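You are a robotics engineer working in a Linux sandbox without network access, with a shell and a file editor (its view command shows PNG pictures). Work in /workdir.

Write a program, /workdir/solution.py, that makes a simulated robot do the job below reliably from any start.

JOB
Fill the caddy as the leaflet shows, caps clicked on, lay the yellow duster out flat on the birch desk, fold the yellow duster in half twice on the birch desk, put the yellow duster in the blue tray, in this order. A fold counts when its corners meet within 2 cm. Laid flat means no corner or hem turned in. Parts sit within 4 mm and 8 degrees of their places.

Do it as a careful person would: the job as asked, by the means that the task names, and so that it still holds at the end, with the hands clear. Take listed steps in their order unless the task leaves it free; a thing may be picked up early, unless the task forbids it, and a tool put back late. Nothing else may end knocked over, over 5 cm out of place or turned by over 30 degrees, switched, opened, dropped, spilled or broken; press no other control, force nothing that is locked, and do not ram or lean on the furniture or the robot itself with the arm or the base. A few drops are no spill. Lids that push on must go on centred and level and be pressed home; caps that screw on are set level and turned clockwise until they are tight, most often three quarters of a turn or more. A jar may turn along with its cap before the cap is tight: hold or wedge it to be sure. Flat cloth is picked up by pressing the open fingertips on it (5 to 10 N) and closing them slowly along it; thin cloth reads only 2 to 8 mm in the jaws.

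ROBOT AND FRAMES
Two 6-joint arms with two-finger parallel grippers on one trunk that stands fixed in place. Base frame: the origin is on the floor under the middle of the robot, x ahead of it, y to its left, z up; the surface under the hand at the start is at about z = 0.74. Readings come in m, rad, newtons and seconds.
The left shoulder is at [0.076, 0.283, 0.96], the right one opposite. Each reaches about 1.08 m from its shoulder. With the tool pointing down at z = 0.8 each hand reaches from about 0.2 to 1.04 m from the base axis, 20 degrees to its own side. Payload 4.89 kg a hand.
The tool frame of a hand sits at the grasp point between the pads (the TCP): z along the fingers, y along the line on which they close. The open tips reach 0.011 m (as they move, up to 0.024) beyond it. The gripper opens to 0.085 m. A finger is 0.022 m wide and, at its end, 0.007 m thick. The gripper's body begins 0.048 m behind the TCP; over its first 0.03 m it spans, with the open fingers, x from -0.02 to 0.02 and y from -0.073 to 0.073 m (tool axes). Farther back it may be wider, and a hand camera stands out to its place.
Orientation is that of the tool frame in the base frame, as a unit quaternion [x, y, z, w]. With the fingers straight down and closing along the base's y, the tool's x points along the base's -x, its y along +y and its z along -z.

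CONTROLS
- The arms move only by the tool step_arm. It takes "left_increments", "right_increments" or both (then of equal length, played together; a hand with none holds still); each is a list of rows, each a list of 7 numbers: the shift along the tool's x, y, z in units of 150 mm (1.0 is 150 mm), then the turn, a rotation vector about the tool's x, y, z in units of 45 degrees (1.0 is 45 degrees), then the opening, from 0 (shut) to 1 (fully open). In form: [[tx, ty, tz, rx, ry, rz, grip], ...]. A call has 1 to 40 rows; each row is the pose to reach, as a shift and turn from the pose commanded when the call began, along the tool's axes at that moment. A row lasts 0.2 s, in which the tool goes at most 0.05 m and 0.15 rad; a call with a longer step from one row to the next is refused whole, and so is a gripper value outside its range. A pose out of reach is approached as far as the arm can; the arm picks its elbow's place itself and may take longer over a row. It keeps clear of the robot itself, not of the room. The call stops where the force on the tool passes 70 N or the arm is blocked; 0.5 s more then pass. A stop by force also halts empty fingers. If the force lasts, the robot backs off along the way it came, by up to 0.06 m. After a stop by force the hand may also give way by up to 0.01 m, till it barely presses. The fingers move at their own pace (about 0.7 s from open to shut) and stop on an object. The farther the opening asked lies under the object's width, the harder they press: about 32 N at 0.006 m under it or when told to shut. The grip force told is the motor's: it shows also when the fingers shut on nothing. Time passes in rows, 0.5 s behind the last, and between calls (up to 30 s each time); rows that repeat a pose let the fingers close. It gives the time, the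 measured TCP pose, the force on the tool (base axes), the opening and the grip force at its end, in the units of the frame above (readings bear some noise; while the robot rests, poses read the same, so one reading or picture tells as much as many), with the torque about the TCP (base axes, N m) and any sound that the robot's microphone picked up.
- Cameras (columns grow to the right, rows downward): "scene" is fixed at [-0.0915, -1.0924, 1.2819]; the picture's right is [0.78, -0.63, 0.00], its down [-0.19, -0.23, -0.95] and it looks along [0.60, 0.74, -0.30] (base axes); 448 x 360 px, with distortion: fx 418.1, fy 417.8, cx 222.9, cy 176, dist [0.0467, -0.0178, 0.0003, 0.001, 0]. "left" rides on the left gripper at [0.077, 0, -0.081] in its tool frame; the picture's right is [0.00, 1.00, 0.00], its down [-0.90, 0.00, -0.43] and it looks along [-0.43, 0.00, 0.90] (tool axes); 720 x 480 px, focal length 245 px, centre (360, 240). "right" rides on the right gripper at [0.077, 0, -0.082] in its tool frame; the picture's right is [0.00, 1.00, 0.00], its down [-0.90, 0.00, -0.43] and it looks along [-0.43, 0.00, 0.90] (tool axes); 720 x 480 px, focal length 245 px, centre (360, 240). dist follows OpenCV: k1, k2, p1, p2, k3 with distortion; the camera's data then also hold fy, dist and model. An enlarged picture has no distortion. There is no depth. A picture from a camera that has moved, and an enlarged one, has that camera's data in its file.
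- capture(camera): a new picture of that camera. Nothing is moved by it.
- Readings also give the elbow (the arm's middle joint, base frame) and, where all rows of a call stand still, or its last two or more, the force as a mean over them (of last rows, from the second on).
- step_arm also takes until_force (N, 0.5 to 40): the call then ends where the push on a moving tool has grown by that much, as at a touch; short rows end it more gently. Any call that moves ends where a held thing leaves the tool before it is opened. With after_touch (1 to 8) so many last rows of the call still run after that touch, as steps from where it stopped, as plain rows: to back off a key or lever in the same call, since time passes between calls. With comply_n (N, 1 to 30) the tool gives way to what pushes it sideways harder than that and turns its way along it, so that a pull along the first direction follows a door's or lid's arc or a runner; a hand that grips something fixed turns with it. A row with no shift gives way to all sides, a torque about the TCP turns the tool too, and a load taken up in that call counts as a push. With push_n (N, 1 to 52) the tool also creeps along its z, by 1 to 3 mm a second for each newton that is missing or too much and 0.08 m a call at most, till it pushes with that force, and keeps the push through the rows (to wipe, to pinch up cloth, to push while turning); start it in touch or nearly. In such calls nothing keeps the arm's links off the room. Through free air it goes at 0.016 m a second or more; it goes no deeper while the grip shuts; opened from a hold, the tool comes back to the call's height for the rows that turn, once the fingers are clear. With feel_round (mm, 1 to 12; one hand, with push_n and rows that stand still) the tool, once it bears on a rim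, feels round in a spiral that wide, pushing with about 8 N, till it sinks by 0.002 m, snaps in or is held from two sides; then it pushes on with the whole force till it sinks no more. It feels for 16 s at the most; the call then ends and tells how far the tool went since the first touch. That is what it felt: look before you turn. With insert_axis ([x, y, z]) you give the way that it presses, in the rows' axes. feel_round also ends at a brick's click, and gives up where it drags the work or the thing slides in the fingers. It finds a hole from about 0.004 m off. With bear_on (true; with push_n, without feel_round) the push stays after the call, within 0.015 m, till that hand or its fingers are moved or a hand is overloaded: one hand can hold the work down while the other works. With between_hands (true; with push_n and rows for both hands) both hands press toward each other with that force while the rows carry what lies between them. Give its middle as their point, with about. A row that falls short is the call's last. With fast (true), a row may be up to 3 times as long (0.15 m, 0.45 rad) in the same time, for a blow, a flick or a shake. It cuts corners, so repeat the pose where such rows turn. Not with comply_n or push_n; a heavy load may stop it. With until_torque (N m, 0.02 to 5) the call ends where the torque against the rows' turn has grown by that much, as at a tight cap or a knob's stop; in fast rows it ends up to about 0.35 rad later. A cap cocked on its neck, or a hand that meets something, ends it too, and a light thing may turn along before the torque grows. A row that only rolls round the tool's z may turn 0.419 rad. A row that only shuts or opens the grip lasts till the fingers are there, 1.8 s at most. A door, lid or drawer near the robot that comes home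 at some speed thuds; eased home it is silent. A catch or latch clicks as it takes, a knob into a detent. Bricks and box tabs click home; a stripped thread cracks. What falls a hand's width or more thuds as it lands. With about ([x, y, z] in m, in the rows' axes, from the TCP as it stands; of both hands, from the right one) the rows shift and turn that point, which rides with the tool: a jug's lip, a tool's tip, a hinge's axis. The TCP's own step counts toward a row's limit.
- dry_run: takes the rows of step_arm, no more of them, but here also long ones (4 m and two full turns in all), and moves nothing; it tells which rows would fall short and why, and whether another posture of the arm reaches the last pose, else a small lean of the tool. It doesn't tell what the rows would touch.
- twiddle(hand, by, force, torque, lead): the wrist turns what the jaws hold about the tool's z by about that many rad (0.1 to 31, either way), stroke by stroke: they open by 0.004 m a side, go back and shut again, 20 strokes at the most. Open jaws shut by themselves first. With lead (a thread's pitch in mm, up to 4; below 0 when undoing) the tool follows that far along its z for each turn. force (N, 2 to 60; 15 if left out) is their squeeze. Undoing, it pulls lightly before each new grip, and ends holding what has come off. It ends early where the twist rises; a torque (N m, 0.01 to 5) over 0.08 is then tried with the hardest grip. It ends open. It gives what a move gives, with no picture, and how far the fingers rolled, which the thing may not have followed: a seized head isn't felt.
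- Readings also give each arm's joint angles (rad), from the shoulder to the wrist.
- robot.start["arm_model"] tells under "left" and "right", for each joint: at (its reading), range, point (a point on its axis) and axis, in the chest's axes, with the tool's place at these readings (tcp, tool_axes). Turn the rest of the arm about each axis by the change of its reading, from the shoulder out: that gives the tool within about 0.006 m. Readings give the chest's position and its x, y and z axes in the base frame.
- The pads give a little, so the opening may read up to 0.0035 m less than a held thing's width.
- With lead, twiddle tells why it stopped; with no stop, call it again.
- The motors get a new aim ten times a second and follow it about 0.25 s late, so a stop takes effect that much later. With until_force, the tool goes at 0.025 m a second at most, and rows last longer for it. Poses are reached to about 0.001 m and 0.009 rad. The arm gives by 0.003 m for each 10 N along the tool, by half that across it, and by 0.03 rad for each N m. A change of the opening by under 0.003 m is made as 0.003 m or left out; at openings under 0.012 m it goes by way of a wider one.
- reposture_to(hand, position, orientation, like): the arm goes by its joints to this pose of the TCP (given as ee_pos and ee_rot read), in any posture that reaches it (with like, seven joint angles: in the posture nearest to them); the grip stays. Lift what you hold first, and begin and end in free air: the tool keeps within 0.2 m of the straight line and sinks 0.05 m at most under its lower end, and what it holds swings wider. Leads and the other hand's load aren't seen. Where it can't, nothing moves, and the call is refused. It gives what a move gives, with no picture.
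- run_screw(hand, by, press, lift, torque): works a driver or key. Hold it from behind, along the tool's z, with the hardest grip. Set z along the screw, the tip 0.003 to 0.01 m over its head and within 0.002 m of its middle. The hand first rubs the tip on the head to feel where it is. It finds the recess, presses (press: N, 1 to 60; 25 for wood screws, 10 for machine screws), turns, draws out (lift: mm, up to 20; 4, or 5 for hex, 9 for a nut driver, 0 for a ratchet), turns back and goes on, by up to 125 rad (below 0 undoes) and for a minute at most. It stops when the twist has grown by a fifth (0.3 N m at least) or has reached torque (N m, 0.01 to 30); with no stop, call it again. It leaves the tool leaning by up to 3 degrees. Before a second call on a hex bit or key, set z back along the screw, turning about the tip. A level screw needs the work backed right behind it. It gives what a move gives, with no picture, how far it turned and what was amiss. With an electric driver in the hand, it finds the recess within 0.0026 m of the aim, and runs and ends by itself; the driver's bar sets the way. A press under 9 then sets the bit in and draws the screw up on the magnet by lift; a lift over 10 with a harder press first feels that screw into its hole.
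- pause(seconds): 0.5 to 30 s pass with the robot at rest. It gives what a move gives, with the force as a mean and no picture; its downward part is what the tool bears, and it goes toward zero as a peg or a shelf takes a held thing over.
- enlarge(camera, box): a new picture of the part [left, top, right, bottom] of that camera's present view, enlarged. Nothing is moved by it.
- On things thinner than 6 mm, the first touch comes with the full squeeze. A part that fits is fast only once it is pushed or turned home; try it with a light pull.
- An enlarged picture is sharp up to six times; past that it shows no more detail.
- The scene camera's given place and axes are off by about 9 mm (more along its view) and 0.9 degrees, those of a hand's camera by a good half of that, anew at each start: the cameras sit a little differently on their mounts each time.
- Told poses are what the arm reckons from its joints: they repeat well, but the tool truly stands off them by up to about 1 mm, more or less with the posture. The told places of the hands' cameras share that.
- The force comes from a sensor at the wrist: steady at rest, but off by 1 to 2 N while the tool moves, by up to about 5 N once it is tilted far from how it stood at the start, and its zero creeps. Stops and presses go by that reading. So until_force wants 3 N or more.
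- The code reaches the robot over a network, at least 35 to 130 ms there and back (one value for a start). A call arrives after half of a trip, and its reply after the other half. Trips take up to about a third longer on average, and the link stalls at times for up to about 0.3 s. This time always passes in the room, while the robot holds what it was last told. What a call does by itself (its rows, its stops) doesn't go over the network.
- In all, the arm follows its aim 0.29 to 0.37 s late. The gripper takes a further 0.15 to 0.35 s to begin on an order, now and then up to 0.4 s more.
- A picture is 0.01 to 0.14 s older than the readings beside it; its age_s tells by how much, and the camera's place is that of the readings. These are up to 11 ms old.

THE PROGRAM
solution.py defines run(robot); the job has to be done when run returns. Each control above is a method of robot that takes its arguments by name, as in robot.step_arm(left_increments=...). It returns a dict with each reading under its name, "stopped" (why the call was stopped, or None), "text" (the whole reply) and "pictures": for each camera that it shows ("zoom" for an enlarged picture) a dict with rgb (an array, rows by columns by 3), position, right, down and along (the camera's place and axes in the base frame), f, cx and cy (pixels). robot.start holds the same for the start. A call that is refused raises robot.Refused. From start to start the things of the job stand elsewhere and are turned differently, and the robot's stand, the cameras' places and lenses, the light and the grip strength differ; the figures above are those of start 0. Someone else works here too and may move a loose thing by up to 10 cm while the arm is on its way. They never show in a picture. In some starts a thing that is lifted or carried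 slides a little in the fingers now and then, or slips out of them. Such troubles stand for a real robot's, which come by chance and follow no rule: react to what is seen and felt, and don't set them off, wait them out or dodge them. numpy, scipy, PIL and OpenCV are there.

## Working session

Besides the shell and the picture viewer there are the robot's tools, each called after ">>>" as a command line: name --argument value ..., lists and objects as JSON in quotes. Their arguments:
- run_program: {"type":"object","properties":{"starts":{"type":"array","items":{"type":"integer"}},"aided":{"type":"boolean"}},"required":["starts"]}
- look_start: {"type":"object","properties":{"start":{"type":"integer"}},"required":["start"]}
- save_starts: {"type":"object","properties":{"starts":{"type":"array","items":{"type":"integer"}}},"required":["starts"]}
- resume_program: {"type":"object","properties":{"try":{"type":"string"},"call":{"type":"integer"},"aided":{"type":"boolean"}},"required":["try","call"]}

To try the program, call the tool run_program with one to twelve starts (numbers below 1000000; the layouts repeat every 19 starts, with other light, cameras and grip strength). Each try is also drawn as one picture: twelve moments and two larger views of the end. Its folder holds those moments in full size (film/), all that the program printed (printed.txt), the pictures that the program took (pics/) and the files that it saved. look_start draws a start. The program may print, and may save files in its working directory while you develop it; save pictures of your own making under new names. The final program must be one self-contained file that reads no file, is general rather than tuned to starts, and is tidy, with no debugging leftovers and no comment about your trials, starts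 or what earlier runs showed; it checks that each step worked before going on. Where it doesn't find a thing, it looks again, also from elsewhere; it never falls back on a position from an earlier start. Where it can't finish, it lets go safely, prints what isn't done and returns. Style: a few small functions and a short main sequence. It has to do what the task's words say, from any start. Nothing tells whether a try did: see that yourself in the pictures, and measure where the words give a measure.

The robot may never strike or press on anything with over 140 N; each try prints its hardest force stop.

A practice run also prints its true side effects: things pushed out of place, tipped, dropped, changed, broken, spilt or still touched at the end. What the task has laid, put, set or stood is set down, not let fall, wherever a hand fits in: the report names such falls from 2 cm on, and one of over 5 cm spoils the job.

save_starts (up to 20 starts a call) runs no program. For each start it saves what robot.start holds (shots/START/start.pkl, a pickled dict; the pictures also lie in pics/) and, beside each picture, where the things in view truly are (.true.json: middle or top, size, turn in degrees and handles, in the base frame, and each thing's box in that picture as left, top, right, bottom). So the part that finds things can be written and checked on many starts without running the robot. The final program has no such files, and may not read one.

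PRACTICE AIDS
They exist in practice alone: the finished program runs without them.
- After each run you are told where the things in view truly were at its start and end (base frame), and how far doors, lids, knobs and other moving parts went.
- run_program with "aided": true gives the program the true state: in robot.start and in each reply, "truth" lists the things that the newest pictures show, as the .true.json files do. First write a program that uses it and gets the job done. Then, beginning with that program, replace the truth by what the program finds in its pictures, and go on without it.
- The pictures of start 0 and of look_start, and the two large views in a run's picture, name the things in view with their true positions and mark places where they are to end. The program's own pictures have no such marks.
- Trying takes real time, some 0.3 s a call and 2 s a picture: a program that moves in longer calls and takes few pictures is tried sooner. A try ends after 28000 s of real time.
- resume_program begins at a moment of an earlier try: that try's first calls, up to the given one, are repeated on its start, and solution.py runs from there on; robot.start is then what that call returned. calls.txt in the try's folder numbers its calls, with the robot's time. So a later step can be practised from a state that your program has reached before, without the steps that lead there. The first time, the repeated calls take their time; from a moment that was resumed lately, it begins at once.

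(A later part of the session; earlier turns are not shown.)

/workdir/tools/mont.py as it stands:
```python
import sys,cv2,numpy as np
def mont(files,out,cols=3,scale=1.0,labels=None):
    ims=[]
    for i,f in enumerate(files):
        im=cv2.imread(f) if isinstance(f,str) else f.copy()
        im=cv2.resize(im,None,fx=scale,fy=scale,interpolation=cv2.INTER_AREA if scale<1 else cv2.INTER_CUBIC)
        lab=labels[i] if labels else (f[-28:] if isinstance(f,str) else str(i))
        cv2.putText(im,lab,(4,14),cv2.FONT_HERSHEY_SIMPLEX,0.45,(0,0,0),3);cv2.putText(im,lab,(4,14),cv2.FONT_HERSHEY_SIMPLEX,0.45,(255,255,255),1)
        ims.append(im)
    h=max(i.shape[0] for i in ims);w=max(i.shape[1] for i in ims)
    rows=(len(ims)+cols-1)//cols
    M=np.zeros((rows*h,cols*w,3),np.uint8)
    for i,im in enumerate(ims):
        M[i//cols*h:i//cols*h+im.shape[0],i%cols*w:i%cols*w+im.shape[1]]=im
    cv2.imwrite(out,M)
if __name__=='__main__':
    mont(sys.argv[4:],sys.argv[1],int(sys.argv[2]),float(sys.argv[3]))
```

```bash
cd /workdir; cat src/h_fold.py; cat src/x4.py src/x5.py src/x3.py
```

```text
# ---------------------------------------------------------------- folding and stowing

PLEAT = 0.06
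OVERHANG = 0.028
DEPTH = 0.026
BEARING = 1.38
AHEAD = towards(0.0)


def axis_of(corners, near):
    """The direction of the sheet's sides that is nearest to this one."""
    sides = corners - np.roll(corners, 1, 0)
    return unit(max(sides - np.roll(sides, 2, 0), key=lambda side: unit(side) @ near))


def slide(arms, start, end, axis, turn):
    """Press the left hand's open fingertips on the cloth, in line with its axis, and turn and shove it over the desk."""
    yaw = wrap(2 * (heading(axis) + turn / 2) + np.pi) / 2 - turn / 2
    together(arms, [{"left": pose((*start[:2], 0.89), yaw), "right": pose((0.5, start[Y] - 0.45, 1.0), gap=PINCH)}])
    if touch_down(arms, {"left": arms.aim["left"]}):
        here = arms.aim["left"]
        arms.move(left=[here, here] + [pose((*end[:2], here[Z]), yaw + turn)] * 2, step=0.015, push_n=8)
    arms.move(left=[lifted(arms.aim["left"], 0.89)])


def tips_at(place, yaw, gap, lean, finger=0.0):
    """The pose at which the fingertips' middle is at the place, or with `finger` the tip of the lower finger."""
    hand_pose = backed(pose(place, yaw, gap, lean), fingertip(gap))
    across = attitude(hand_pose).apply([0, 1, 0])
    return but(hand_pose, finger * np.sign(across[Z]) * across * gap / 2)


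def pointing(hand, tip, bearing, lean, gap=0.0, roll=0.0):
    """A hand leaning toward the bearing (mirrored for the left one), its lower fingertip at `tip`, rolled about its fingers."""
    side = -SIDES[hand]
    return tips_at(tip, side * (bearing - np.pi / 2 - roll), gap, lean * np.cross(towards(side * bearing), UP), 1.0)


def long_sides(corners):
    """For each hand the near and the far end of the sheet's side."""
    near, far = (sorted(pair, key=lambda corner: -corner[Y]) for pair in np.split(corners[corners[:, X].argsort()], 2))
    return dict(zip(SIDES, zip(near, far)))


def fold_hanging(arms, lane, corners):
    """Pinch the middles of the left and right sides, lift the duster till its halves hang together, and draw it down."""
    poses = {}
    for hand, (near, far) in long_sides(corners).items():
        along = unit(far - near)
        place = (near + far) / 2 - SIDES[hand] * 0.014 * np.cross(UP, along)
        poses[hand] = pose(place, heading(along) - SIDES[hand] * np.pi / 2, PLEAT)
    gaps('before')  # dev
    if pinch(arms, poses, {hand: np.zeros(3) for hand in SIDES}, 1, 16):
        held = dict(arms.aim)
        state(arms, 'pinched'); log('HANDS', r3(held['left'], 4), r3(held['right'], 4))  # dev
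        middle, slant, width = line_of(held)
        top = np.array([lane.middle[X] + 0.13, lane.middle[Y], 0.0])
        together(arms, [swung(held, middle + (top - middle) * part, 0.96, slant * (1 - part), width - 0.002) for part in (0, 1, 1, 1, 1)], step=0.03)
        state(arms, 'hang')  # dev
        drop = SIDE / 2 - PLEAT / 2
        way = (0.0, drop + 0.012, 0.0), (0.07, drop - 0.025, 0.2), (0.17, 0.04, 0.5), (0.21, 0.012, 0.65)
        laid = [{hand: tips_at((top[X] - back, p[Y], DESK + height), p[YAW], 0.0, (0, -lean)) for hand, p in swung(held, top, 0, 0, width - 0.002).items()}
                for back, height, lean in way]
        together(arms, laid, step=0.025)
        opened = {hand: but(p, 0.008 * UP, gap=0.024) for hand, p in laid[-1].items()}
        together(arms, [opened, opened, {hand: but(p, (-0.05, 0, 0.025)) for hand, p in opened.items()}], step=0.015)
    let_go(arms, SIDES)


def take_overhang(arms, tips):
    """Come from the side and take the corners that jut over the desk's edge by their faces. True if all hands hold."""
    def at(aside, height, gap=0.07):
        return {hand: pointing(hand, tip + (0, SIDES[hand] * aside, height), BEARING, 1.05, gap) for hand, tip in tips.items()}

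    if together(arms, [at(0.06, 0.12), at(0.06, 0.04)]) and together(arms, [at(0.06, -0.028), at(0, -0.028), at(0, 0)], step=0.005, until_force=7):
        state(arms, 'under')  # dev
        together(arms, [at(0, 0, gap) for gap in (0.05, 0.035, 0.025, 0.018, 0.012, 0.006, 0, 0)])
        state(arms, 'gripped')  # dev
        if all(0.001 < arms.now[hand + "_opening"] < 0.014 for hand in tips):
            return True
    clear = {hand: but(arms.aim[hand], (-0.012, SIDES[hand] * 0.06, 0), gap=0.05) for hand in tips}
    together(arms, [{hand: but(arms.aim[hand], gap=0.05) for hand in tips}, clear, {hand: lifted(p, 0.89) for hand, p in clear.items()}])
    return False


def overhanging(lane, hand, near, far):
    """Where a fingertip goes to take the end of this side, and the way along the side."""
    along = unit(far - near) * (1, 1, 0)
    inside = far - SIDES[hand] * DEPTH * np.cross(UP, along)
    return inside + along * (lane.edge - 0.014 - inside[X]) / along[X] - 0.001 * UP, along


def fold_over(arms, lane, corners):
    """Take the strip's overhanging end by its corners and lay it on the far end."""
    tips, shifts = {}, {}
    for hand, (near, far) in long_sides(corners).items():
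        tips[hand], along = overhanging(lane, hand, near, far)
        shifts[hand] = (2 * (far - tips[hand]) @ along - SIDE) * along + (0, 0, 0.014)
    if take_overhang(arms, tips):
        def at(part, gap=0.0):
            return {hand: pointing(hand, tips[hand] + part * shifts[hand] + 0.12 * abs(np.sin(np.pi * part)) ** 0.8 * UP, BEARING + 0.25 * part,
                                   1.05 - 0.2 * part, gap, 2.6 * min(1, 1.15 * part)) for hand in SIDES}
        together(arms, [at(part) for part in np.linspace(0, 1, 17)[1:9]], step=0.03); state(arms, 'mid')  # dev
        together(arms, [at(part) for part in np.linspace(0, 1, 17)[9:]], step=0.03)
        state(arms, 'laid')  # dev
        opened = at(1.0, 0.02)
        together(arms, [opened, opened, {hand: but(p, (0.01, SIDES[hand] * 0.05, 0.02)) for hand, p in opened.items()}], step=0.01)
        state(arms, 'free')  # dev
        let_go(arms, SIDES)


def see_tray(arms, lane):
    """The tray's middle, and the direction of its axis that is nearest to straight ahead."""
    together(arms, [{"left": pose((0.6, lane.middle[Y] - 0.12, 1.14)), "right": pose((0.3, -0.65, 1.05), gap=PINCH)}])
    outline = outline_of(arms.look([0, 0, 450, 300]), "blue", DESK + 0.02)
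    middle, size, angle = cv2.minAreaRect(outline[:, :2].astype(np.float32))
    log('TRAY', r3(middle), r3(size), angle, true('blue tray'))  # dev
    return np.r_[middle, DESK], towards(wrap(4 * np.radians(angle)) / 4)


def stow(arms, lane, corners):
    """Take the folded duster by its four corners, which lie at the near right, and draw it down into the tray."""
    tray, axis = see_tray(arms, lane)
    arms.move(left=[pose((0.52, corners[:, Y].max() + 0.12, 1.0), -np.pi / 2)])
    tip = overhanging(lane, "right", *long_sides(corners)["right"])[0] + (0, 0.004, 0)
    if take_overhang(arms, {"right": tip}):
        diagonal = heading(axis) + np.pi / 4
        end = tray - 0.09 * towards(diagonal)
        arms.move(right=[pointing("right", tip + shift, BEARING, lean) for shift, lean in
                         (((0, 0, 0.03), 1.05), ((0.06, 0.06, 0.14), 0.7), ((0.09, 0.09, 0.26), 0.3))], step=0.025)
        state(arms, 'hang')  # dev
        arms.move(left=[pose((0.55, 0.2, 1.1), -np.pi / 2)])
        way = (0.21, 0.27, 0.3), (0.21, 0.27, 0.3), (0.2, 0.225, 0.3), (0.13, 0.17, 0.4), (0.03, 0.05, 0.55), (0.0, 0.018, 0.6)
        arms.move(right=[pointing("right", end + back * towards(diagonal) + height * UP, diagonal + 0.5, lean) for back, height, lean in way], step=0.025)
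        state(arms, 'laid')  # dev
        opened = pointing("right", end + 0.018 * UP, diagonal + 0.5, 0.6, 0.024)
        arms.move(right=[opened, opened, but(backed(opened, 0.05), -0.015 * towards(diagonal))], step=0.012)
        let_go(arms, ["right"])


def turn(arms, lane, outline, end, angle):
    corners = corners_of(outline)[0]
    hems = axis_of(corners, AHEAD)
    slide(arms, corners.mean(0), end, np.cross(UP, hems), angle - heading(hems))
    outline = see_cloth(arms, lane); gaps('turned')
    return outline


def jut_out(arms, lane, outline, y):
    corners = corners_of(outline)[0]
    along, near = axis_of(corners, AHEAD), corners[corners[:, X].argsort()[:2]].mean(0)
    slide(arms, near + 0.07 * along, (lane.edge - OVERHANG + 0.07, y), np.cross(UP, along), -heading(along))
    outline = see_cloth(arms, lane); gaps('at edge')
    return outline


def put_away(arms, lane, outline, stage=0):
    """Fold the flat duster twice and put it in the tray."""
    if stage < 1:
        fold_hanging(arms, lane, corners_of(outline)[0])
        outline = see_cloth(arms, lane); gaps('fold1')
        if not is_sheet(outline, *SIZES[1], 0.03):
            raise Trouble("bad fold")
        outline = turn(arms, lane, outline, lane.middle, -np.pi / 2)
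    outline = jut_out(arms, lane, outline, lane.middle[Y] - 0.02)
    fold_over(arms, lane, corners_of(outline)[0])
    outline = see_cloth(arms, lane); gaps('fold2')
    if not is_sheet(outline, *SIZES[2], 0.03):
        raise Trouble("bad fold")
    outline = turn(arms, lane, outline, (lane.edge + 0.13, lane.middle[Y] + 0.03), -np.pi / 2 if stage < 1 else np.pi - 0.01)
    outline = jut_out(arms, lane, outline, lane.middle[Y] + 0.03)
    stow(arms, lane, corners_of(outline)[0])
    see_tray(arms, lane); v = arms.look([0, 0, 450, 300]); gaps('tray'); SEEN[0] += 1; snap(v, f'look{SEEN[0]}'); log('LOOK', SEEN[0])  # dev
def run(robot):
    View.mount = np.array([0.0012858, 0.001518, -0.0098856, -0.003234, 0.0034688, 0.0038923]); View.birch = np.array([180.3, 155.3, 116.6])
    arms = Arms(Counted(robot)); lane = Lane([]); lane.middle[1] = 0.085
    try:
        put_away(arms, lane, see_cloth(arms, lane), 1)
    except Exception:
        import traceback; log(traceback.format_exc())
def run(robot):
    arms = Arms(Counted(robot)); park(arms)
    try:
        things = []
        caddy = meet_caddy(arms); log('MOUNT', View.mount.tolist(), View.birch.tolist())
        for solid in ORDER:
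            if t := true(NAMES[solid.name]): things.append(Part(solid, np.array(t['centre']) - UP * solid.length / 2, UP))
        things += [caddy] + [Part(s, np.r_[caddy.at(HOLES[s][0])[:2], FLOOR], UP) for s in HOLES]
        tidy_duster(arms, Lane(things))
    except Trouble as trouble:
        log('TROUBLE', trouble)
    except Exception:
        import traceback; log(traceback.format_exc())
def run(robot):
    arms = Arms(Counted(robot)); park(arms)
    try:
        bench = Bench(meet_caddy(arms), {}, {}, []); compare('first', bench.caddy); log('MOUNT', View.mount.tolist(), View.birch.tolist())
        survey(arms, bench)
        fill_caddy(arms, bench)
    except Trouble as trouble:
        log('TROUBLE', trouble)
    except Exception:
        import traceback; log(traceback.format_exc())
```

```bash
cd /workdir; cat src/f_caddy.py
```

```text
BOARD = DESK + 0.006
FLOOR = DESK + 0.005
CARRY = 0.88
GRIPS = {MISTER: 0.058, TUBE: 0.055, BRUSH: 0.058, BLOWER: 0.055, BLUE_CAP: 0.017, GREEN_CAP: 0.014}
SEATS = {BLUE_CAP: (MISTER, 0.082, 0.094), GREEN_CAP: (TUBE, 0.072, 0.081)}
ORDER = MISTER, TUBE, BLUE_CAP, GREEN_CAP, BRUSH, BLOWER
SPINS = np.linspace(-np.pi, np.pi, 36, endpoint=False)


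@dataclass
class Bench:
    """Where the caddy and its parts were last seen."""
    caddy: Caddy
    loose: dict
    placed: dict
    views: list

    def things(self, *but_for):
        return [self.caddy] + [part for solid, part in {**self.loose, **self.placed}.items() if solid not in but_for]


@dataclass
class Fingers:
    """The fingers, as something that hides what lies behind it."""
    hand_pose: np.ndarray

    def holds(self, points):
        x, y, z = np.moveaxis((points - self.hand_pose[:3]) @ attitude(self.hand_pose).as_matrix(), -1, 0)
        return (abs(x) < 0.014) & (abs(y) > self.hand_pose[GAP] / 2 - 0.002) & (z < 0.026)


def tipping(start, end):
    """The least rotation that takes one direction to the other."""
    normal = np.cross(start, end) + (1e-9, 0, 0)
    return Rotation.from_rotvec(unit(normal) * np.arctan2(norm(normal), start @ end))


def holding(held, foot, axis, spin, gap):
    """The hand's pose at which a part, given in the tool's frame, has this foot and axis."""
    turn = tipping(UP, axis) * Rotation.from_rotvec(UP * spin) * tipping(FINGERS_DOWN.apply(held.axis), UP) * FINGERS_DOWN
    return pose_of(foot - turn.apply(held.foot), turn, gap)


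def carried(hand_pose, held):
    return Part(held.solid, hand_pose[:3] + attitude(hand_pose).apply(held.foot), attitude(hand_pose).apply(held.axis))


def in_hand(hand_pose, part):
    back = attitude(hand_pose).inv()
    return Part(part.solid, back.apply(part.foot - hand_pose[:3]), back.apply(part.axis))


def backed(hand_pose, by):
    return but(hand_pose, -by * attitude(hand_pose).apply(UP))


def lifted(hand_pose, z):
    return but(hand_pose, z=max(hand_pose[Z], z))


def room(hand_pose, things, ground):
    """How clear the hand is, up to 12 mm, of the things and the ground, here and on its way in."""
    if norm(hand_pose[3:5]) > 1.0 or not reaches("left", hand_pose) or not reaches("left", but(hand_pose, z=0.96)):
        return -1.0
    balls = hand_shape(hand_pose[GAP])
    above = (hand_pose[Z] + attitude(hand_pose).apply(balls[:, :3])[:, Z] - balls[:, 3]).min() - ground
    return min(0.012, 3 * (above - 0.001), *(clearance(backed(hand_pose, by), things) for by in (0, 0.03, 0.06)))


def plan_grasp(part, things):
    """The best pose to take a part at, such that the hand can then hold it upright or, if it stands on its head, level."""
    solid, ground, options = part.solid, max(part.hull()[:, Z].min(), DESK), []
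    gap = 2 * solid.radii.max() + 0.016
    level = GRIPS[solid] if part.tilt < 2.2 else solid.length - GRIPS[solid]
    leans = (0.0, 0.3, 0.55) if part.tilt < 0.5 else (0.4, 0.65, 0.9) if part.tilt < 2.2 else (2.25, 2.45)
    for lean in {*leans, *np.negative(leans)}:
        for depth in (0.012, 0.018) if part.tilt > 0.5 else (0.012,):
            axis = np.array([np.sin(lean), 0, -np.cos(lean)])
            held = Part(solid, depth * UP - level * axis, axis)
            for spin in SPINS:
                grasp = holding(held, part.foot, part.axis, spin, gap)
                uneven = abs(attitude(grasp).apply([0, 1, 0])[Z])
                if uneven < 0.3:
                    cost = 0.01 * abs(lean) + 0.004 * norm(grasp[3:5]) + 0.01 * uneven + 0.3 * depth + 0.0005 * abs(grasp[YAW])
                    options.append((room(grasp, things, ground) - cost, grasp))
    worth, grasp = max(options, key=lambda option: option[0])
    log('grasp', solid.name, round(worth, 4), r3(grasp), round(room(grasp, things, ground), 4))  # dev
    return grasp if room(grasp, things, ground) > 0 else None


def plan_spin(held, foot, things, liked):
    """The spin about the upright at which the hand has most room to set the held part's foot there, and that room."""
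    gap = 2 * held.solid.radii.max() + 0.012
    worths = [room(holding(held, foot, UP, spin, gap), things, DESK) - 0.002 * abs(wrap(spin - liked)) for spin in SPINS]
    return SPINS[np.argmax(worths)], max(worths)


def settled(part, views, others):
    """A part that is nearly upright stands on the desk or on the board."""
    if part.tilt > 0.13:
        return part
    foot = np.r_[part.middle[:2], BOARD if part.foot[Z] > DESK + 0.003 else DESK]
    return refine(Part(part.solid, foot, UP), views, others, (0.01, 0.01, 0, 0, 0, 0), (3, 2, 1))[0]


def walk_round(arms, middle, z, size):
    """Three views of what lies at `middle`, from all round."""
    views = []
    for yaw in np.array([2.0, 0, -2.0]) * (1 if arms.aim["left"][YAW] > 0 else -1):
        arms.move(left=[lifted(arms.aim["left"], z), pose(np.r_[middle[:2], z] - 0.02 * towards(yaw), yaw)])
        views.append(arms.look_at(middle, size))
    return views


def look_closely(arms, bench, solid):
    """Look at a loose part from near by. Where it isn't there, search the desk again."""
    for attempt in range(5):
        if expected := bench.loose.get(solid):
            views = walk_round(arms, expected.middle, 0.92, 0.2)
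            explain(views, bench.things(solid))
            if part := find_part(solid, views, bench.things(solid), expected):
                compare('close', part); keep(views, solid, bench)  # dev
                bench.loose[solid] = settled(part, views, bench.things(solid))
                compare('settled', bench.loose[solid])  # dev
                return bench.loose[solid]
        survey(arms, bench, attempt % 4)
    raise Trouble(f"the {solid.name} wasn't found")


def take(arms, bench, part):
    """Grasp a part and lift it. Gives it in the tool's frame, or None."""
    solid, grasp = part.solid, plan_grasp(part, bench.things(part.solid))
    if grasp is None:
        raise Trouble(f"there is no room to take the {solid.name}")
    over = backed(grasp, solid.length - GRIPS[solid] + 0.045)
    arms.move(left=[lifted(arms.aim["left"], 0.92), lifted(over, 0.92), over, over])
    seen, rating = rated(part, [arms.look_at(part.middle, 0.15)], bench.things(solid), reaches=(2, 1))
    log('still', round(rating, 2), r3((seen.middle - part.middle) * 1e3, 1))  # dev
    if rating < 0.7:
        return None
    if not arms.move(left=[grasp], step=0.005, until_force=5):
        arms.move(left=[backed(arms.aim["left"], 0.004)])
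    here = arms.aim["left"]
    if norm(here[:3] - grasp[:3]) < 0.009:
        arms.move(left=[but(here, gap=2 * solid.radius(GRIPS[solid]) + 0.004), but(here, gap=0.0), but(here, gap=0.0)])
        held = in_hand(arms.read("left"), part)
        if grips(arms, solid):
            arms.move(left=[but(here, 0.03 * UP, gap=0.0)], step=0.012)
            del bench.loose[solid]
            return Part(solid, held.foot * (1, 0, 1), unit(held.axis * (1, 0, 1)))
    arms.move(left=[but(here, gap=grasp[GAP]), but(here, gap=grasp[GAP]), over])
    return None


def grips(arms, solid):
    return arms.now["left_opening"] > 0.8 * solid.radius(GRIPS[solid])


def carry(arms, held, goal):
    """Carry the held part to high over the goal. False if it was lost on the way."""
    start = arms.aim["left"]
    height = max(p[Z] + CARRY - carried(p, held).hull()[:, Z].min() for p in (start, goal))
    arms.move(left=[lifted(start, height), lifted(goal, height), lifted(goal, height)], step=0.035)
    return grips(arms, held.solid)


def lower(arms, goal, early):
    """Sink to the goal, the last part slowly and only till a touch. Gives the height that is left."""
    arms.move(left=[but(goal, early * UP)] * 2, step=0.02)
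    arms.move(left=[but(goal, -0.004 * UP)], step=0.003, until_force=4)
    return arms.read("left")[Z] - goal[Z]


def release(arms, solid):
    eased = but(arms.aim["left"], z=arms.read("left")[Z] + 0.0005)
    opened = but(eased, gap=2 * solid.radii.max() + 0.012)
    away = backed(opened, solid.length - GRIPS[solid] + 0.03)
    arms.move(left=[eased, eased, opened, opened, away, lifted(away, 0.92)], step=0.03)


def free_spot(bench, held):
    """A bare place on the desk where the held part can be stood, and the hand's pose for it."""
    spots = np.stack(np.meshgrid(np.arange(0.5, 0.76, 0.02), np.arange(0.1, 0.7, 0.02), [DESK]), -1).reshape(-1, 3)
    ring = spots[:, None] + np.array([0.035 * towards(angle) for angle in SPINS[::4]] + [np.zeros(3)])
    bare = np.max([view.shows("birch", ring) for view in bench.views], axis=0).min(1) == 1
    distances = np.min([thing.distance(spots + 0.02 * UP) for thing in bench.things()], axis=0)
    worths = np.minimum(distances, 0.1) - 0.1 * norm(spots - bench.caddy.middle) - ~bare
    for foot in spots[np.argsort(-worths)[:10]]:
        spin, worth = plan_spin(held, foot, bench.things(), 0.0)
        if worth > 0:
            break
    return holding(held, foot, UP, spin, 0.0)


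def stand_up(arms, bench, held):
    """Stand the held part on the desk. One that is held on its head is laid on its side."""
    flank = np.cross(held.axis, (0, -np.sign(held.axis[X]), 0))
    goal = free_spot(bench, held if held.axis[Z] < 0 else Part(held.solid, held.middle - flank * held.solid.radii.max(), flank))
    log('spot', r3(goal))  # dev
    if carry(arms, held, goal):
        lower(arms, but(goal, -0.004 * UP), 0.03)
        bench.loose[held.solid] = carried(arms.aim["left"], held)
        release(arms, held.solid)


def home(bench, solid):
    """Where the part's foot belongs, and how deep that is under the rim that it has to pass."""
    if solid in SEATS:
        owner, seat, rim = SEATS[solid]
        return bench.placed[owner].at(seat), rim - seat
    return np.r_[bench.caddy.at(HOLES[solid][0])[:2], FLOOR], CADDY_TOP - FLOOR


def track_caddy(bench, views, hiding=()):
    """Fit the caddy anew; what stands in it goes with it."""
    old, others = bench.caddy, [*bench.placed.values(), *bench.loose.values(), *hiding]
    new, met = refine(old, views, others, (0.01, 0.01, 0, 0, 0, 0.1), (5, 4, 3, 2, 1.2, 0.8))
    compare(f'tracked {met:.2f}', new)  # dev
    if met < 0.5:
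        new = find_caddy(views[-1], (0.02, 0.02, 0, 0, 0, 0.2), hiding) or old
    turn = Rotation.from_rotvec(UP * (new.yaw - old.yaw))
    if norm(new.hull() - old.hull()).max() > 0.002:
        bench.placed = {s: Part(s, new.middle + turn.apply(p.foot - old.middle), turn.apply(p.axis)) for s, p in bench.placed.items()}
    bench.caddy = new


def fit_in(arms, bench, held):
    """Put the held part into its hole or, if it is a cap, press it on till it snaps. False if it is still in the hand."""
    solid = held.solid
    spin, _ = plan_spin(held, home(bench, solid)[0], bench.things(), bench.caddy.yaw + np.pi)
    if not carry(arms, held, holding(held, home(bench, solid)[0], UP, spin, 0.0)):
        return True
    here = arms.read("left")
    track_caddy(bench, [view := arms.look_at(bench.caddy.middle, 0.3)], [Fingers(here), carried(here, held)])
    compare('reckoned', carried(here, held)); picture(view, 'hover', [bench.caddy, carried(here, held)], [Fingers(here)])  # dev
    foot, depth = home(bench, solid)
    goal = holding(held, foot, UP, spin, 0.0)
    arms.move(left=[lifted(goal, here[Z])])
    arms.snapped = False
    short = lower(arms, goal, depth + 0.02)
    log('SHORT', solid.name, round(1000 * short, 1))  # dev
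    if short > depth - 0.002 and not arms.snapped:
        arms.move(left=[arms.aim["left"]] * 3, push_n=10, feel_round=4, insert_axis=attitude(goal).inv().apply(-UP).tolist())
        log('SHORT', solid.name, round(1000 * (arms.read('left')[Z] - goal[Z]), 1))  # dev
        if arms.read("left")[Z] - goal[Z] > short - 0.003 and not arms.snapped:
            return False
    for deeper in (0.009, 0.015):
        if solid in CAPS and not arms.snapped:
            arms.move(left=[but(arms.aim["left"], z=goal[Z] - deeper)], step=0.002, until_force=30)
            log('SHORT', solid.name, round(1000 * (arms.read('left')[Z] - goal[Z]), 1), arms.force('left'))  # dev
    bench.placed[solid] = Part(solid, foot, UP)
    release(arms, solid)
    return True


def check_caddy(arms, bench):
    """Look at the caddy from all round. What doesn't sit in its place counts as loose again."""
    views = walk_round(arms, bench.caddy.middle + 0.04 * UP, 0.95, 0.22)
    track_caddy(bench, views)
    capped = [SEATS[cap][0] for cap in CAPS if cap in bench.placed]
    for solid in [solid for solid in ORDER if solid in bench.placed and solid not in capped]:
        part, rating = rated(bench.placed.pop(solid), views, bench.things(), slack=(0.004,) * 3 + (0.05,) * 3)
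        foot = home(bench, solid)[0]
        compare(f'placed {rating:.2f} {r3((part.foot - foot) * 1e3, 1)}', part)  # dev
        if rating > 0.6 and norm(part.foot - foot) < 0.005 and part.tilt < 0.15:
            bench.placed[solid] = Part(solid, part.foot + part.axis * (foot[Z] - part.foot[Z]), part.axis)
        else:
            bench.loose[solid] = part
    picture(views[1], 'check', bench.things())  # dev


def fill_caddy(arms, bench):
    for attempt in range(14):
        in_the_way = [solid for solid, part in bench.loose.items() if bench.caddy.distance(part.hull()).min() < 0.01]
        waiting = [solid for solid in ORDER if solid not in bench.placed]
        if not waiting:
            return
        part = look_closely(arms, bench, (in_the_way + waiting)[0])
        if held := take(arms, bench, part):
            if part.tilt > 0.5 or part.solid is not waiting[0] or not fit_in(arms, bench, held):
                stand_up(arms, bench, held)
            if part.tilt < 0.5 or in_the_way:
                check_caddy(arms, bench)
    raise Trouble("the caddy couldn't be filled")
```

```bash
cd /workdir; cat src/c_models.py; cat tools/st.sh tools/seq.sh tools/brief.sh
```

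```text
# ---------------------------------------------------------------- the things, and finding them

class Solid:
    """A round part. Its profile lists (height, radius, colour above) in mm from the foot up."""

    def __init__(self, name, key, profile):
        self.name, self.key = name, key
        self.heights, self.radii = np.array([ring[:2] for ring in profile]).T / 1000
        self.paints = [ring[2] for ring in profile]
        self.length = self.heights[-1]
        corners = np.vstack([(0, 0), np.c_[self.heights, self.radii], (self.length, 0)])
        patches = []
        for paint, low, high in zip([self.paints[0], *self.paints[:-1], self.paints[-2]], corners, corners[1:]):
            count = int(norm(high - low) / 0.007) + 1
            for height, radius in low + np.outer((np.arange(count) + 0.5) / count, high - low):
                turns = np.linspace(0, 2 * np.pi, int(radius * 700) + 3, endpoint=False) + height * 99
                rise, flare = (high - low) * radius * 2 * np.pi / count / len(turns)
                patches += [(towards(a) * radius + UP * height, towards(a) * rise - UP * flare, paint) for a in turns]
        self.spots, self.facings, self.spot_paints = map(np.array, zip(*patches))

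    def skin(self, feet, axes, grown=0.0):
        """For each place: points all over the surface, their outward area vectors and their colours."""
        side = unit(np.cross(axes, [0.9, 0.43, 0.07]))
        frames = np.stack([side, np.cross(axes, side), axes], 1)
        return feet[:, None] + (self.spots + unit(self.facings) * grown) @ frames, self.facings @ frames, self.spot_paints

    def radius(self, height):
        return np.interp(height, self.heights, self.radii, left=-1, right=-1)


@dataclass
class Part:
    solid: Solid
    foot: np.ndarray
    axis: np.ndarray

    @property
    def tilt(self):
        return np.arccos(np.clip(self.axis[2], -1, 1))

    @property
    def middle(self):
        return self.at(self.solid.length / 2)

    def at(self, height):
        return self.foot + np.multiply.outer(height, self.axis)

    def nudged(self, change):
        """Shifted by change[:3] and turned about its middle by the rotation vector change[3:]."""
        axis = Rotation.from_rotvec(change[3:]).apply(self.axis)
        return Part(self.solid, self.middle + change[:3] - axis * self.solid.length / 2, axis)

    def hull(self, grown=0.0):
        return self.solid.skin(self.foot[None], self.axis[None], grown)[0][0]

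    def holds(self, points):
        height = (points - self.foot) @ self.axis
        return norm(points - self.at(height)) < self.solid.radius(height) - 0.0003

    def distance(self, points):
        height = (points - self.foot) @ self.axis
        levels = np.linspace(0, self.solid.length, 24)
        beside = np.maximum(norm(points - self.at(height))[:, None] - self.solid.radius(levels), 0)
        return np.hypot(beside, height[:, None] - levels).min(1)

    def outline(self, eye):
        """Points on its rims and flanks with their directions, in 3D."""
        solid, rise = self.solid, (eye - self.foot) @ self.axis
        front = unit(eye - self.at(rise))
        side, away = np.cross(self.axis, front), norm(eye - self.at(rise))
        spokes = lambda turn: np.outer(np.cos(turn), front) + np.outer(np.sin(turn), side)
        slopes = np.r_[1e3, np.diff(solid.radii) / np.diff(solid.heights), -1e3]
        grazing = lambda level, slope: (solid.radius(level) + slope * (rise - level)) / max(away, 1e-6)
        points, directions = [], []
        for k, (height, radius) in enumerate(zip(solid.heights, solid.radii)):
            turn = np.linspace(0, 2 * np.pi, int(radius * 2000) + 4, endpoint=False)
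            if solid.paints[k] == solid.paints[k - 1]:
                turn = turn[(np.cos(turn) > grazing(height, slopes[k])) != (np.cos(turn) > grazing(height, slopes[k + 1]))]
            points.append(self.at(height) + radius * spokes(turn))
            directions.append(spokes(turn + np.pi / 2))
            levels = np.arange(solid.heights[k - 1] + 0.001, height - 0.0005, 0.002)
            levels = levels[abs(grazing(levels, slopes[k])) < 1]
            for sign in (-1, 1):
                out = spokes(sign * np.arccos(grazing(levels, slopes[k])))
                points.append(self.at(levels) + solid.radius(levels)[:, None] * out)
                directions.append(self.axis + slopes[k] * out)
        return np.vstack(points), np.vstack(directions)


MISTER = Solid("mister bottle", "blue", [
    (0, 18.4, "white"), (36, 18.5, "blue"), (72.5, 18.5, "white"), (77, 18.4, "white"), (82, 15, "white"), (82.1, 10, "white"),
    (94, 10, "white"), (94.1, 6, "white"), (106, 6, None)])
TUBE = Solid("swab tube", "green", [
    (0, 13.4, None), (37.5, 13.5, "green"), (68, 13.5, None), (72, 13.4, "white"), (72.1, 11.5, "white"), (81, 11.5, "white"),
    (81.1, 8.5, None), (89, 8, None)])
BRUSH = Solid("brush", "brown", [
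    (0, 6.8, None), (24, 6.8, "brown"), (68, 6.8, None), (81, 6.8, "dark"), (103, 9, "dark"), (112, 7, None)])
BLOWER = Solid("air blower", "red", [
    (0, 15, "dark"), (28, 15, "red"), (38, 21, "red"), (55, 23.5, "red"), (72, 19.5, "red"), (86, 8, "dark"), (86.1, 6, "dark"),
    (118, 2, None)])
BLUE_CAP = Solid("mister cap", "blue", [(0, 13, "blue"), (28, 13, None)])
GREEN_CAP = Solid("tube cap", "green", [(0, 14.5, "green"), (22, 14.5, None)])
CAPS = BLUE_CAP, GREEN_CAP
SOLIDS = MISTER, TUBE, BRUSH, BLOWER, *CAPS

CADDY_HALF, CADDY_TOP = np.array([0.098, 0.0298]), DESK + 0.034
ON_DESK = (0.02, 0.02, 0, 0, 0, 0.2)
HOLES = {MISTER: (-0.066, 0.020), TUBE: (-0.014, 0.015), BRUSH: (0.026, 0.00825), BLOWER: (0.070, 0.017)}


@dataclass
class Caddy:
    middle: np.ndarray
    yaw: float

    def at(self, along, across=0.0):
        return self.middle + np.multiply.outer(along, towards(self.yaw)) + np.multiply.outer(across, towards(self.yaw + np.pi / 2))

    def nudged(self, change):
        return Caddy(self.middle + change[:3], self.yaw + change[5])

    def hull(self, grown=0.0):
        top = self.at((CADDY_HALF[0] + grown) * np.array([1, 1, -1, -1]), (CADDY_HALF[1] + grown) * np.array([1, -1, 1, -1]))
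        return np.vstack([top, top - UP * (CADDY_TOP - DESK)])

    def beyond(self, points):
        """How far the points lie beyond its ends, its sides and its top."""
        offset = (points - self.middle) @ np.array([towards(self.yaw), towards(self.yaw + np.pi / 2), UP]).T
        return np.concatenate([abs(offset[..., :2]) - CADDY_HALF, offset[..., 2:]], -1)

    def holds(self, points):
        return (self.beyond(points) < (0, 0, -0.0005)).all(-1)

    def distance(self, points):
        return norm(np.maximum(self.beyond(points), 0))

    def outline(self, eye):
        long, short, turn = np.linspace(-0.95, 0.95, 30), np.linspace(-0.85, 0.85, 12), np.linspace(0, 6.02, 24)
        lines = [lambda t, s=s: self.at((long + t) * CADDY_HALF[0], s * CADDY_HALF[1]) for s in (-1, 1)]
        lines += [lambda t, s=s: self.at(s * CADDY_HALF[0], (short + t) * CADDY_HALF[1]) for s in (-1, 1)]
        lines += [lambda t, x=x, r=r: self.at(x + r * np.cos(turn + t), r * np.sin(turn + t)) for x, r in HOLES.values()]
        points, further = (np.vstack([line(t) for line in lines]) for t in (0, 0.01))
        return points, unit(further - points)


def sighted(thing, view, others, reach):
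    """The thing's unhidden outline points, each with the edge found for it in the view."""
    points, directions = thing.outline(view.eye)
    rays = points[:, None] + unit(view.eye - points)[:, None] * np.geomspace(0.001, 0.12, 32)[:, None]
    pixels = view.project(points)
    clear = ~np.any([o.holds(rays).any(1) for o in (thing, *others)], axis=0)
    clear &= ((pixels > 0) & (pixels < view.rgb.shape[1::-1])).all(1)
    if not clear.any():
        return None
    points, pixels = points[clear], pixels[clear]
    normals = unit(view.project(points + directions[clear] * 1e-4) - pixels) @ [[0, 1], [-1, 0]]
    span = max(reach * view.f / ((points.mean(0) - view.eye) @ view.axes[2]), 2.5)
    found, clarity = view.edges(pixels, normals, span)
    return view, points, found, normals * 4 / span, clarity


def refine(thing, views, others=(), slack=(0.01,) * 3 + (0.2,) * 3, reaches=(4, 4, 3, 2, 1.5, 1)):
    """Fit the thing's outline to the edges in the views. Gives it with the share of the outline that was met."""
    slack, so_far = np.array(slack), np.zeros(6)
    for reach in np.array(reaches) / 1000:
        sights = [s for view in views if (s := sighted(thing, view, others, reach))]
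        if not sights:
            return thing, 0.0
        pivot = thing.middle

        def misfit(step):
            shift, turn = (step * slack)[:3], Rotation.from_rotvec((step * slack)[3:])
            gaps = [((view.project(pivot + shift + turn.apply(points - pivot)) - found) * normals).sum(1) * clarity
                    for view, points, found, normals, clarity in sights]
            return np.concatenate(gaps + [so_far + step])

        step = least_squares(misfit, np.zeros(6), loss="cauchy", max_nfev=8).x
        clarity = np.concatenate([sight[4] for sight in sights])
        met = clarity * (abs(misfit(step)[:-6]) < 1.5 * clarity)
        thing, so_far = thing.nudged(step * slack), so_far + step
    return thing, met.mean()


def climb(score, guesses, spread):
    """The best of the guesses after some rounds of keeping the good ones and scattering about them."""
    for shrink in (1, 1, 0.7, 0.5, 0.35, 0.2):
        best = guesses[np.argsort(-score(guesses))[:25]]
        guesses = np.vstack([best, np.repeat(best, 24, 0) + RANDOM.normal(size=(600, len(spread))) * spread * shrink])
    return guesses[score(guesses).argmax()]


def coloured_spots(views, colour, low, high):
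    """Places within the left hand's reach that pixels of this colour may lie at."""
    spots = []
    for view in views:
        pixels = np.argwhere(view.mask(colour)[::2, ::2] == 1)[:, ::-1] * 2.0
        spots.append(view.on_plane(pixels, RANDOM.uniform(low, high, len(pixels))))
    spots = np.vstack(spots)
    spots = spots[(spots[:, 0] > 0.35) & (spots[:, 0] < 0.93) & (spots[:, 1] > 0.05) & (spots[:, 1] < 0.8)]
    return RANDOM.choice(spots, 2500) if len(spots) else None


def find_caddy(view, slack, others=()):
    """Search a view for the caddy. Its holes tell its ends apart."""
    inner = np.array([(x, y) for x in np.linspace(-0.094, 0.094, 12) for y in (-0.026, 0, 0.026)])
    outer = np.array([(x, y) for x in np.linspace(-0.09, 0.09, 8) for y in (-0.036, 0.036)] + [(-0.104, 0), (0.104, 0)] * 3)

    def score(guesses):
        cos, sin = np.cos(guesses[:, 2:]), np.sin(guesses[:, 2:])
        grid = lambda p: np.dstack([guesses[:, :1] + cos * p[:, 0] - sin * p[:, 1], guesses[:, 1:2] + sin * p[:, 0] + cos * p[:, 1],
                                    np.full((len(guesses), len(p)), CADDY_TOP)])
        return ((view.shows("dark", grid(inner)) - view.shows("birch", grid(inner))).mean(1)
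                + view.shows("birch", grid(outer)).mean(1))

    spots = coloured_spots([view], "dark", CADDY_TOP, CADDY_TOP)
    if spots is None:
        return None
    guess = climb(score, np.c_[spots[:, :2], RANDOM.uniform(0, np.pi, len(spots))], np.array([0.006, 0.006, 0.08]))
    fits = [refine(Caddy(np.r_[guess[:2], CADDY_TOP], yaw), [view], others, slack, (12, 10, 8, 6, 4, 3, 2, 1.2))
            for yaw in (guess[2], guess[2] - np.pi)]
    log('caddy', [round(f[1], 2) for f in fits])  # dev
    caddy, met = max(fits, key=lambda fit: fit[1])
    return caddy if met > 0.6 else None


def calibrate(views):
    """Find the camera's mount error from several views of the caddy. Gives the caddy, or None if they disagree."""
    found = [(view, caddy) for view in views if (caddy := find_caddy(view, (0.02, 0.02, 0.02, 0, 0, 0.2)))]
    if len(found) < 3:
        return None
    seen, first = [(view, view.project(caddy.hull()[:4])) for view, caddy in found], found[0][1]

    def misfit(guess):
        View.mount, points = guess[:6], Caddy(np.r_[guess[6:8], CADDY_TOP], guess[8]).hull()[:4]
        gaps = [(view.project(points) - pixels).ravel() / view.f / 0.001 for view, pixels in seen]
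        return np.concatenate(gaps + [guess[:6] / (0.005, 0.005, 0.008, 0.008, 0.008, 0.008)])

    guess = least_squares(misfit, np.r_[View.mount, first.middle[:2], first.yaw], loss="soft_l1", x_scale=0.01).x
    log('calibrate', len(found), np.round(guess * 1e3, 1), np.round(np.percentile(abs(misfit(guess)), [50, 90, 100]), 2))  # dev
    if np.percentile(abs(misfit(guess)), 90) > 3:
        View.mount = np.zeros(6)
        return None
    return Caddy(np.r_[guess[6:8], CADDY_TOP], guess[8])


def likeness(solid, feet, axes, views):
    """For each place, from -1 to 1: how far the solid's seen surface has the right colours, and its surroundings others."""
    points, facings, paints = solid.skin(feet, axes)
    total, seen = 0, 0
    for view in views:
        areas = np.maximum(facings @ unit(view.eye - feet)[..., None], 0)[..., 0]
        side = unit(np.cross(axes, view.eye - feet))[:, None]
        for paint in sorted({*paints} - {None}):
            here = paints == paint
            area, levels = areas[:, here] * (2 if paint == solid.key else 1), np.unique(solid.spots[here, 2].round(2))
            spine, reach = feet[:, None] + axes[:, None] * levels[:, None], side * (solid.radii.max() + 0.005)
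            spill = np.mean([view.shows(paint, spine + k * reach) for k in (-1, 1)], axis=(0, 2))
            total += (area * (2 * view.shows(paint, points[:, here]) - 1 - spill[:, None])).sum(1)
            seen += area.sum(1)
    return total / seen


def find_part(solid, views, others, expected=None):
    """Search the views for a part that rests on the desk or the board in any attitude, and fit it."""
    key = solid.paints.index(solid.key)
    key_level = solid.heights[key:key + 2].mean()

    def placed(guesses):
        axes = Rotation.from_rotvec(np.c_[guesses[:, 2:], np.zeros(len(guesses))]).apply(UP)
        depth = (solid.radii * norm(axes[:, :2])[:, None] - (solid.heights - key_level) * axes[:, 2:]).max(1)
        return np.c_[guesses[:, :2], DESK + 0.003 + depth] - axes * key_level, axes

    spots = coloured_spots(views, solid.key, DESK + 0.01, DESK + 0.01 + key_level)
    if spots is None:
        return None
    starts = []
    for most in (0.0, 0.5, 1.7):
        guesses = np.c_[spots[:, :2], RANDOM.uniform(-most, most, (len(spots), 2))]
        starts.append(climb(lambda g: likeness(solid, *placed(g), views), guesses, np.array([0.004, 0.004, 0.1 * most, 0.1 * most])))
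    lying = [towards(angle)[:2] * np.pi / 2 for angle in np.arange(0, 3, 0.52)] if solid in CAPS else [-starts[-1][2:]]
    starts += [np.r_[starts[-1][:2], tipped] for tipped in lying]
    parts = [Part(solid, foot, axis) for foot, axis in zip(*placed(np.array(starts)))] + [expected] * bool(expected)
    fits = [rated(part, views, others) for part in parts]
    part, rating = max(fits, key=lambda fit: fit[1])
    log('find', solid.name, [(round(f[1], 2), round(np.degrees(f[0].tilt))) for f in fits])  # dev
    if rating < 0.8:
        return None
    return mouth_down(part, views) if solid in CAPS else part


def rated(part, views, others, **options):
    """The part fitted to the views, and how well its outline and its colours then agree with them (2 at best)."""
    part, met = refine(part, views, others, **options)
    return part, met + likeness(part.solid, part.foot[None], part.axis[None], views)[0]


def mouth_down(cap, views):
    """The cap with its foot at its open end, which looks darker than the closed one."""
    def brightness(cap):
        view = max(views, key=lambda view: unit(cap.foot - view.eye) @ cap.axis)
        (points,), (facings,), _ = cap.solid.skin(cap.foot[None], cap.axis[None])
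        facings, sight = unit(facings), unit(view.eye - cap.foot)
        end, side = norm(points - cap.foot) < 0.008, (abs(facings @ cap.axis) < 0.1) & (facings @ sight > 0.1)
        if -sight @ cap.axis < 0.15 or not side.any():
            return 0.65
        return view.colours_at(points[end]).mean() / view.colours_at(points[side]).mean() / (0.85 - 0.6 * cap.axis[Z])

    log('mouth', r3([brightness(cap), brightness(Part(cap.solid, cap.at(cap.solid.length), -cap.axis))], 2))  # dev
    return min(cap, Part(cap.solid, cap.at(cap.solid.length), -cap.axis), key=brightness)


#!/bin/bash
grep -E "STATE|GAPS|PINCH|sheet|Trace|Error|Trouble|TROUBLE" /workdir/runs/$1/log.txt | cut -c1-200; grep -E "STOP|out of reach" /workdir/runs/$1/log.txt | grep -v "changed by" | cut -c1-260
#!/bin/bash
# seq.sh rundir cols scale : montage of look*/c* pictures in order
cd /workdir; python tools/mont.py view/m.png $2 $3 $(ls runs/$1/*.jpg | grep -vE "${4:-XXXX}" | awk -F/ '{f=$3; n=f; sub(/_.*/,"",n); gsub(/[^0-9]/,"",n); print n+0, $0}' | sort -n | cut -d' ' -f2) 2>/dev/null
#!/bin/bash
# brief.sh RUN pattern starts...
r=$1; pat=$2; shift; shift
for s in "$@"; do echo "== $s"; grep -E "$pat" /workdir/runs/${r}_start$s/log.txt | sed -E 's/\[0\.[0-9]*, -?0\.[0-9]*, 0\.[0-9]*\] \[/[/; s/CMP //; s/, /,/g; s/mister bottle/M/; s/swab tube/T/; s/mister cap/bc/; s/tube cap/gc/; s/air blower/Bl/; s/^  #([0-9]+) .*(heard[^]]*).*/#\1 \2/' | cut -c1-${W:-110} | paste -sd'|'; done
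```

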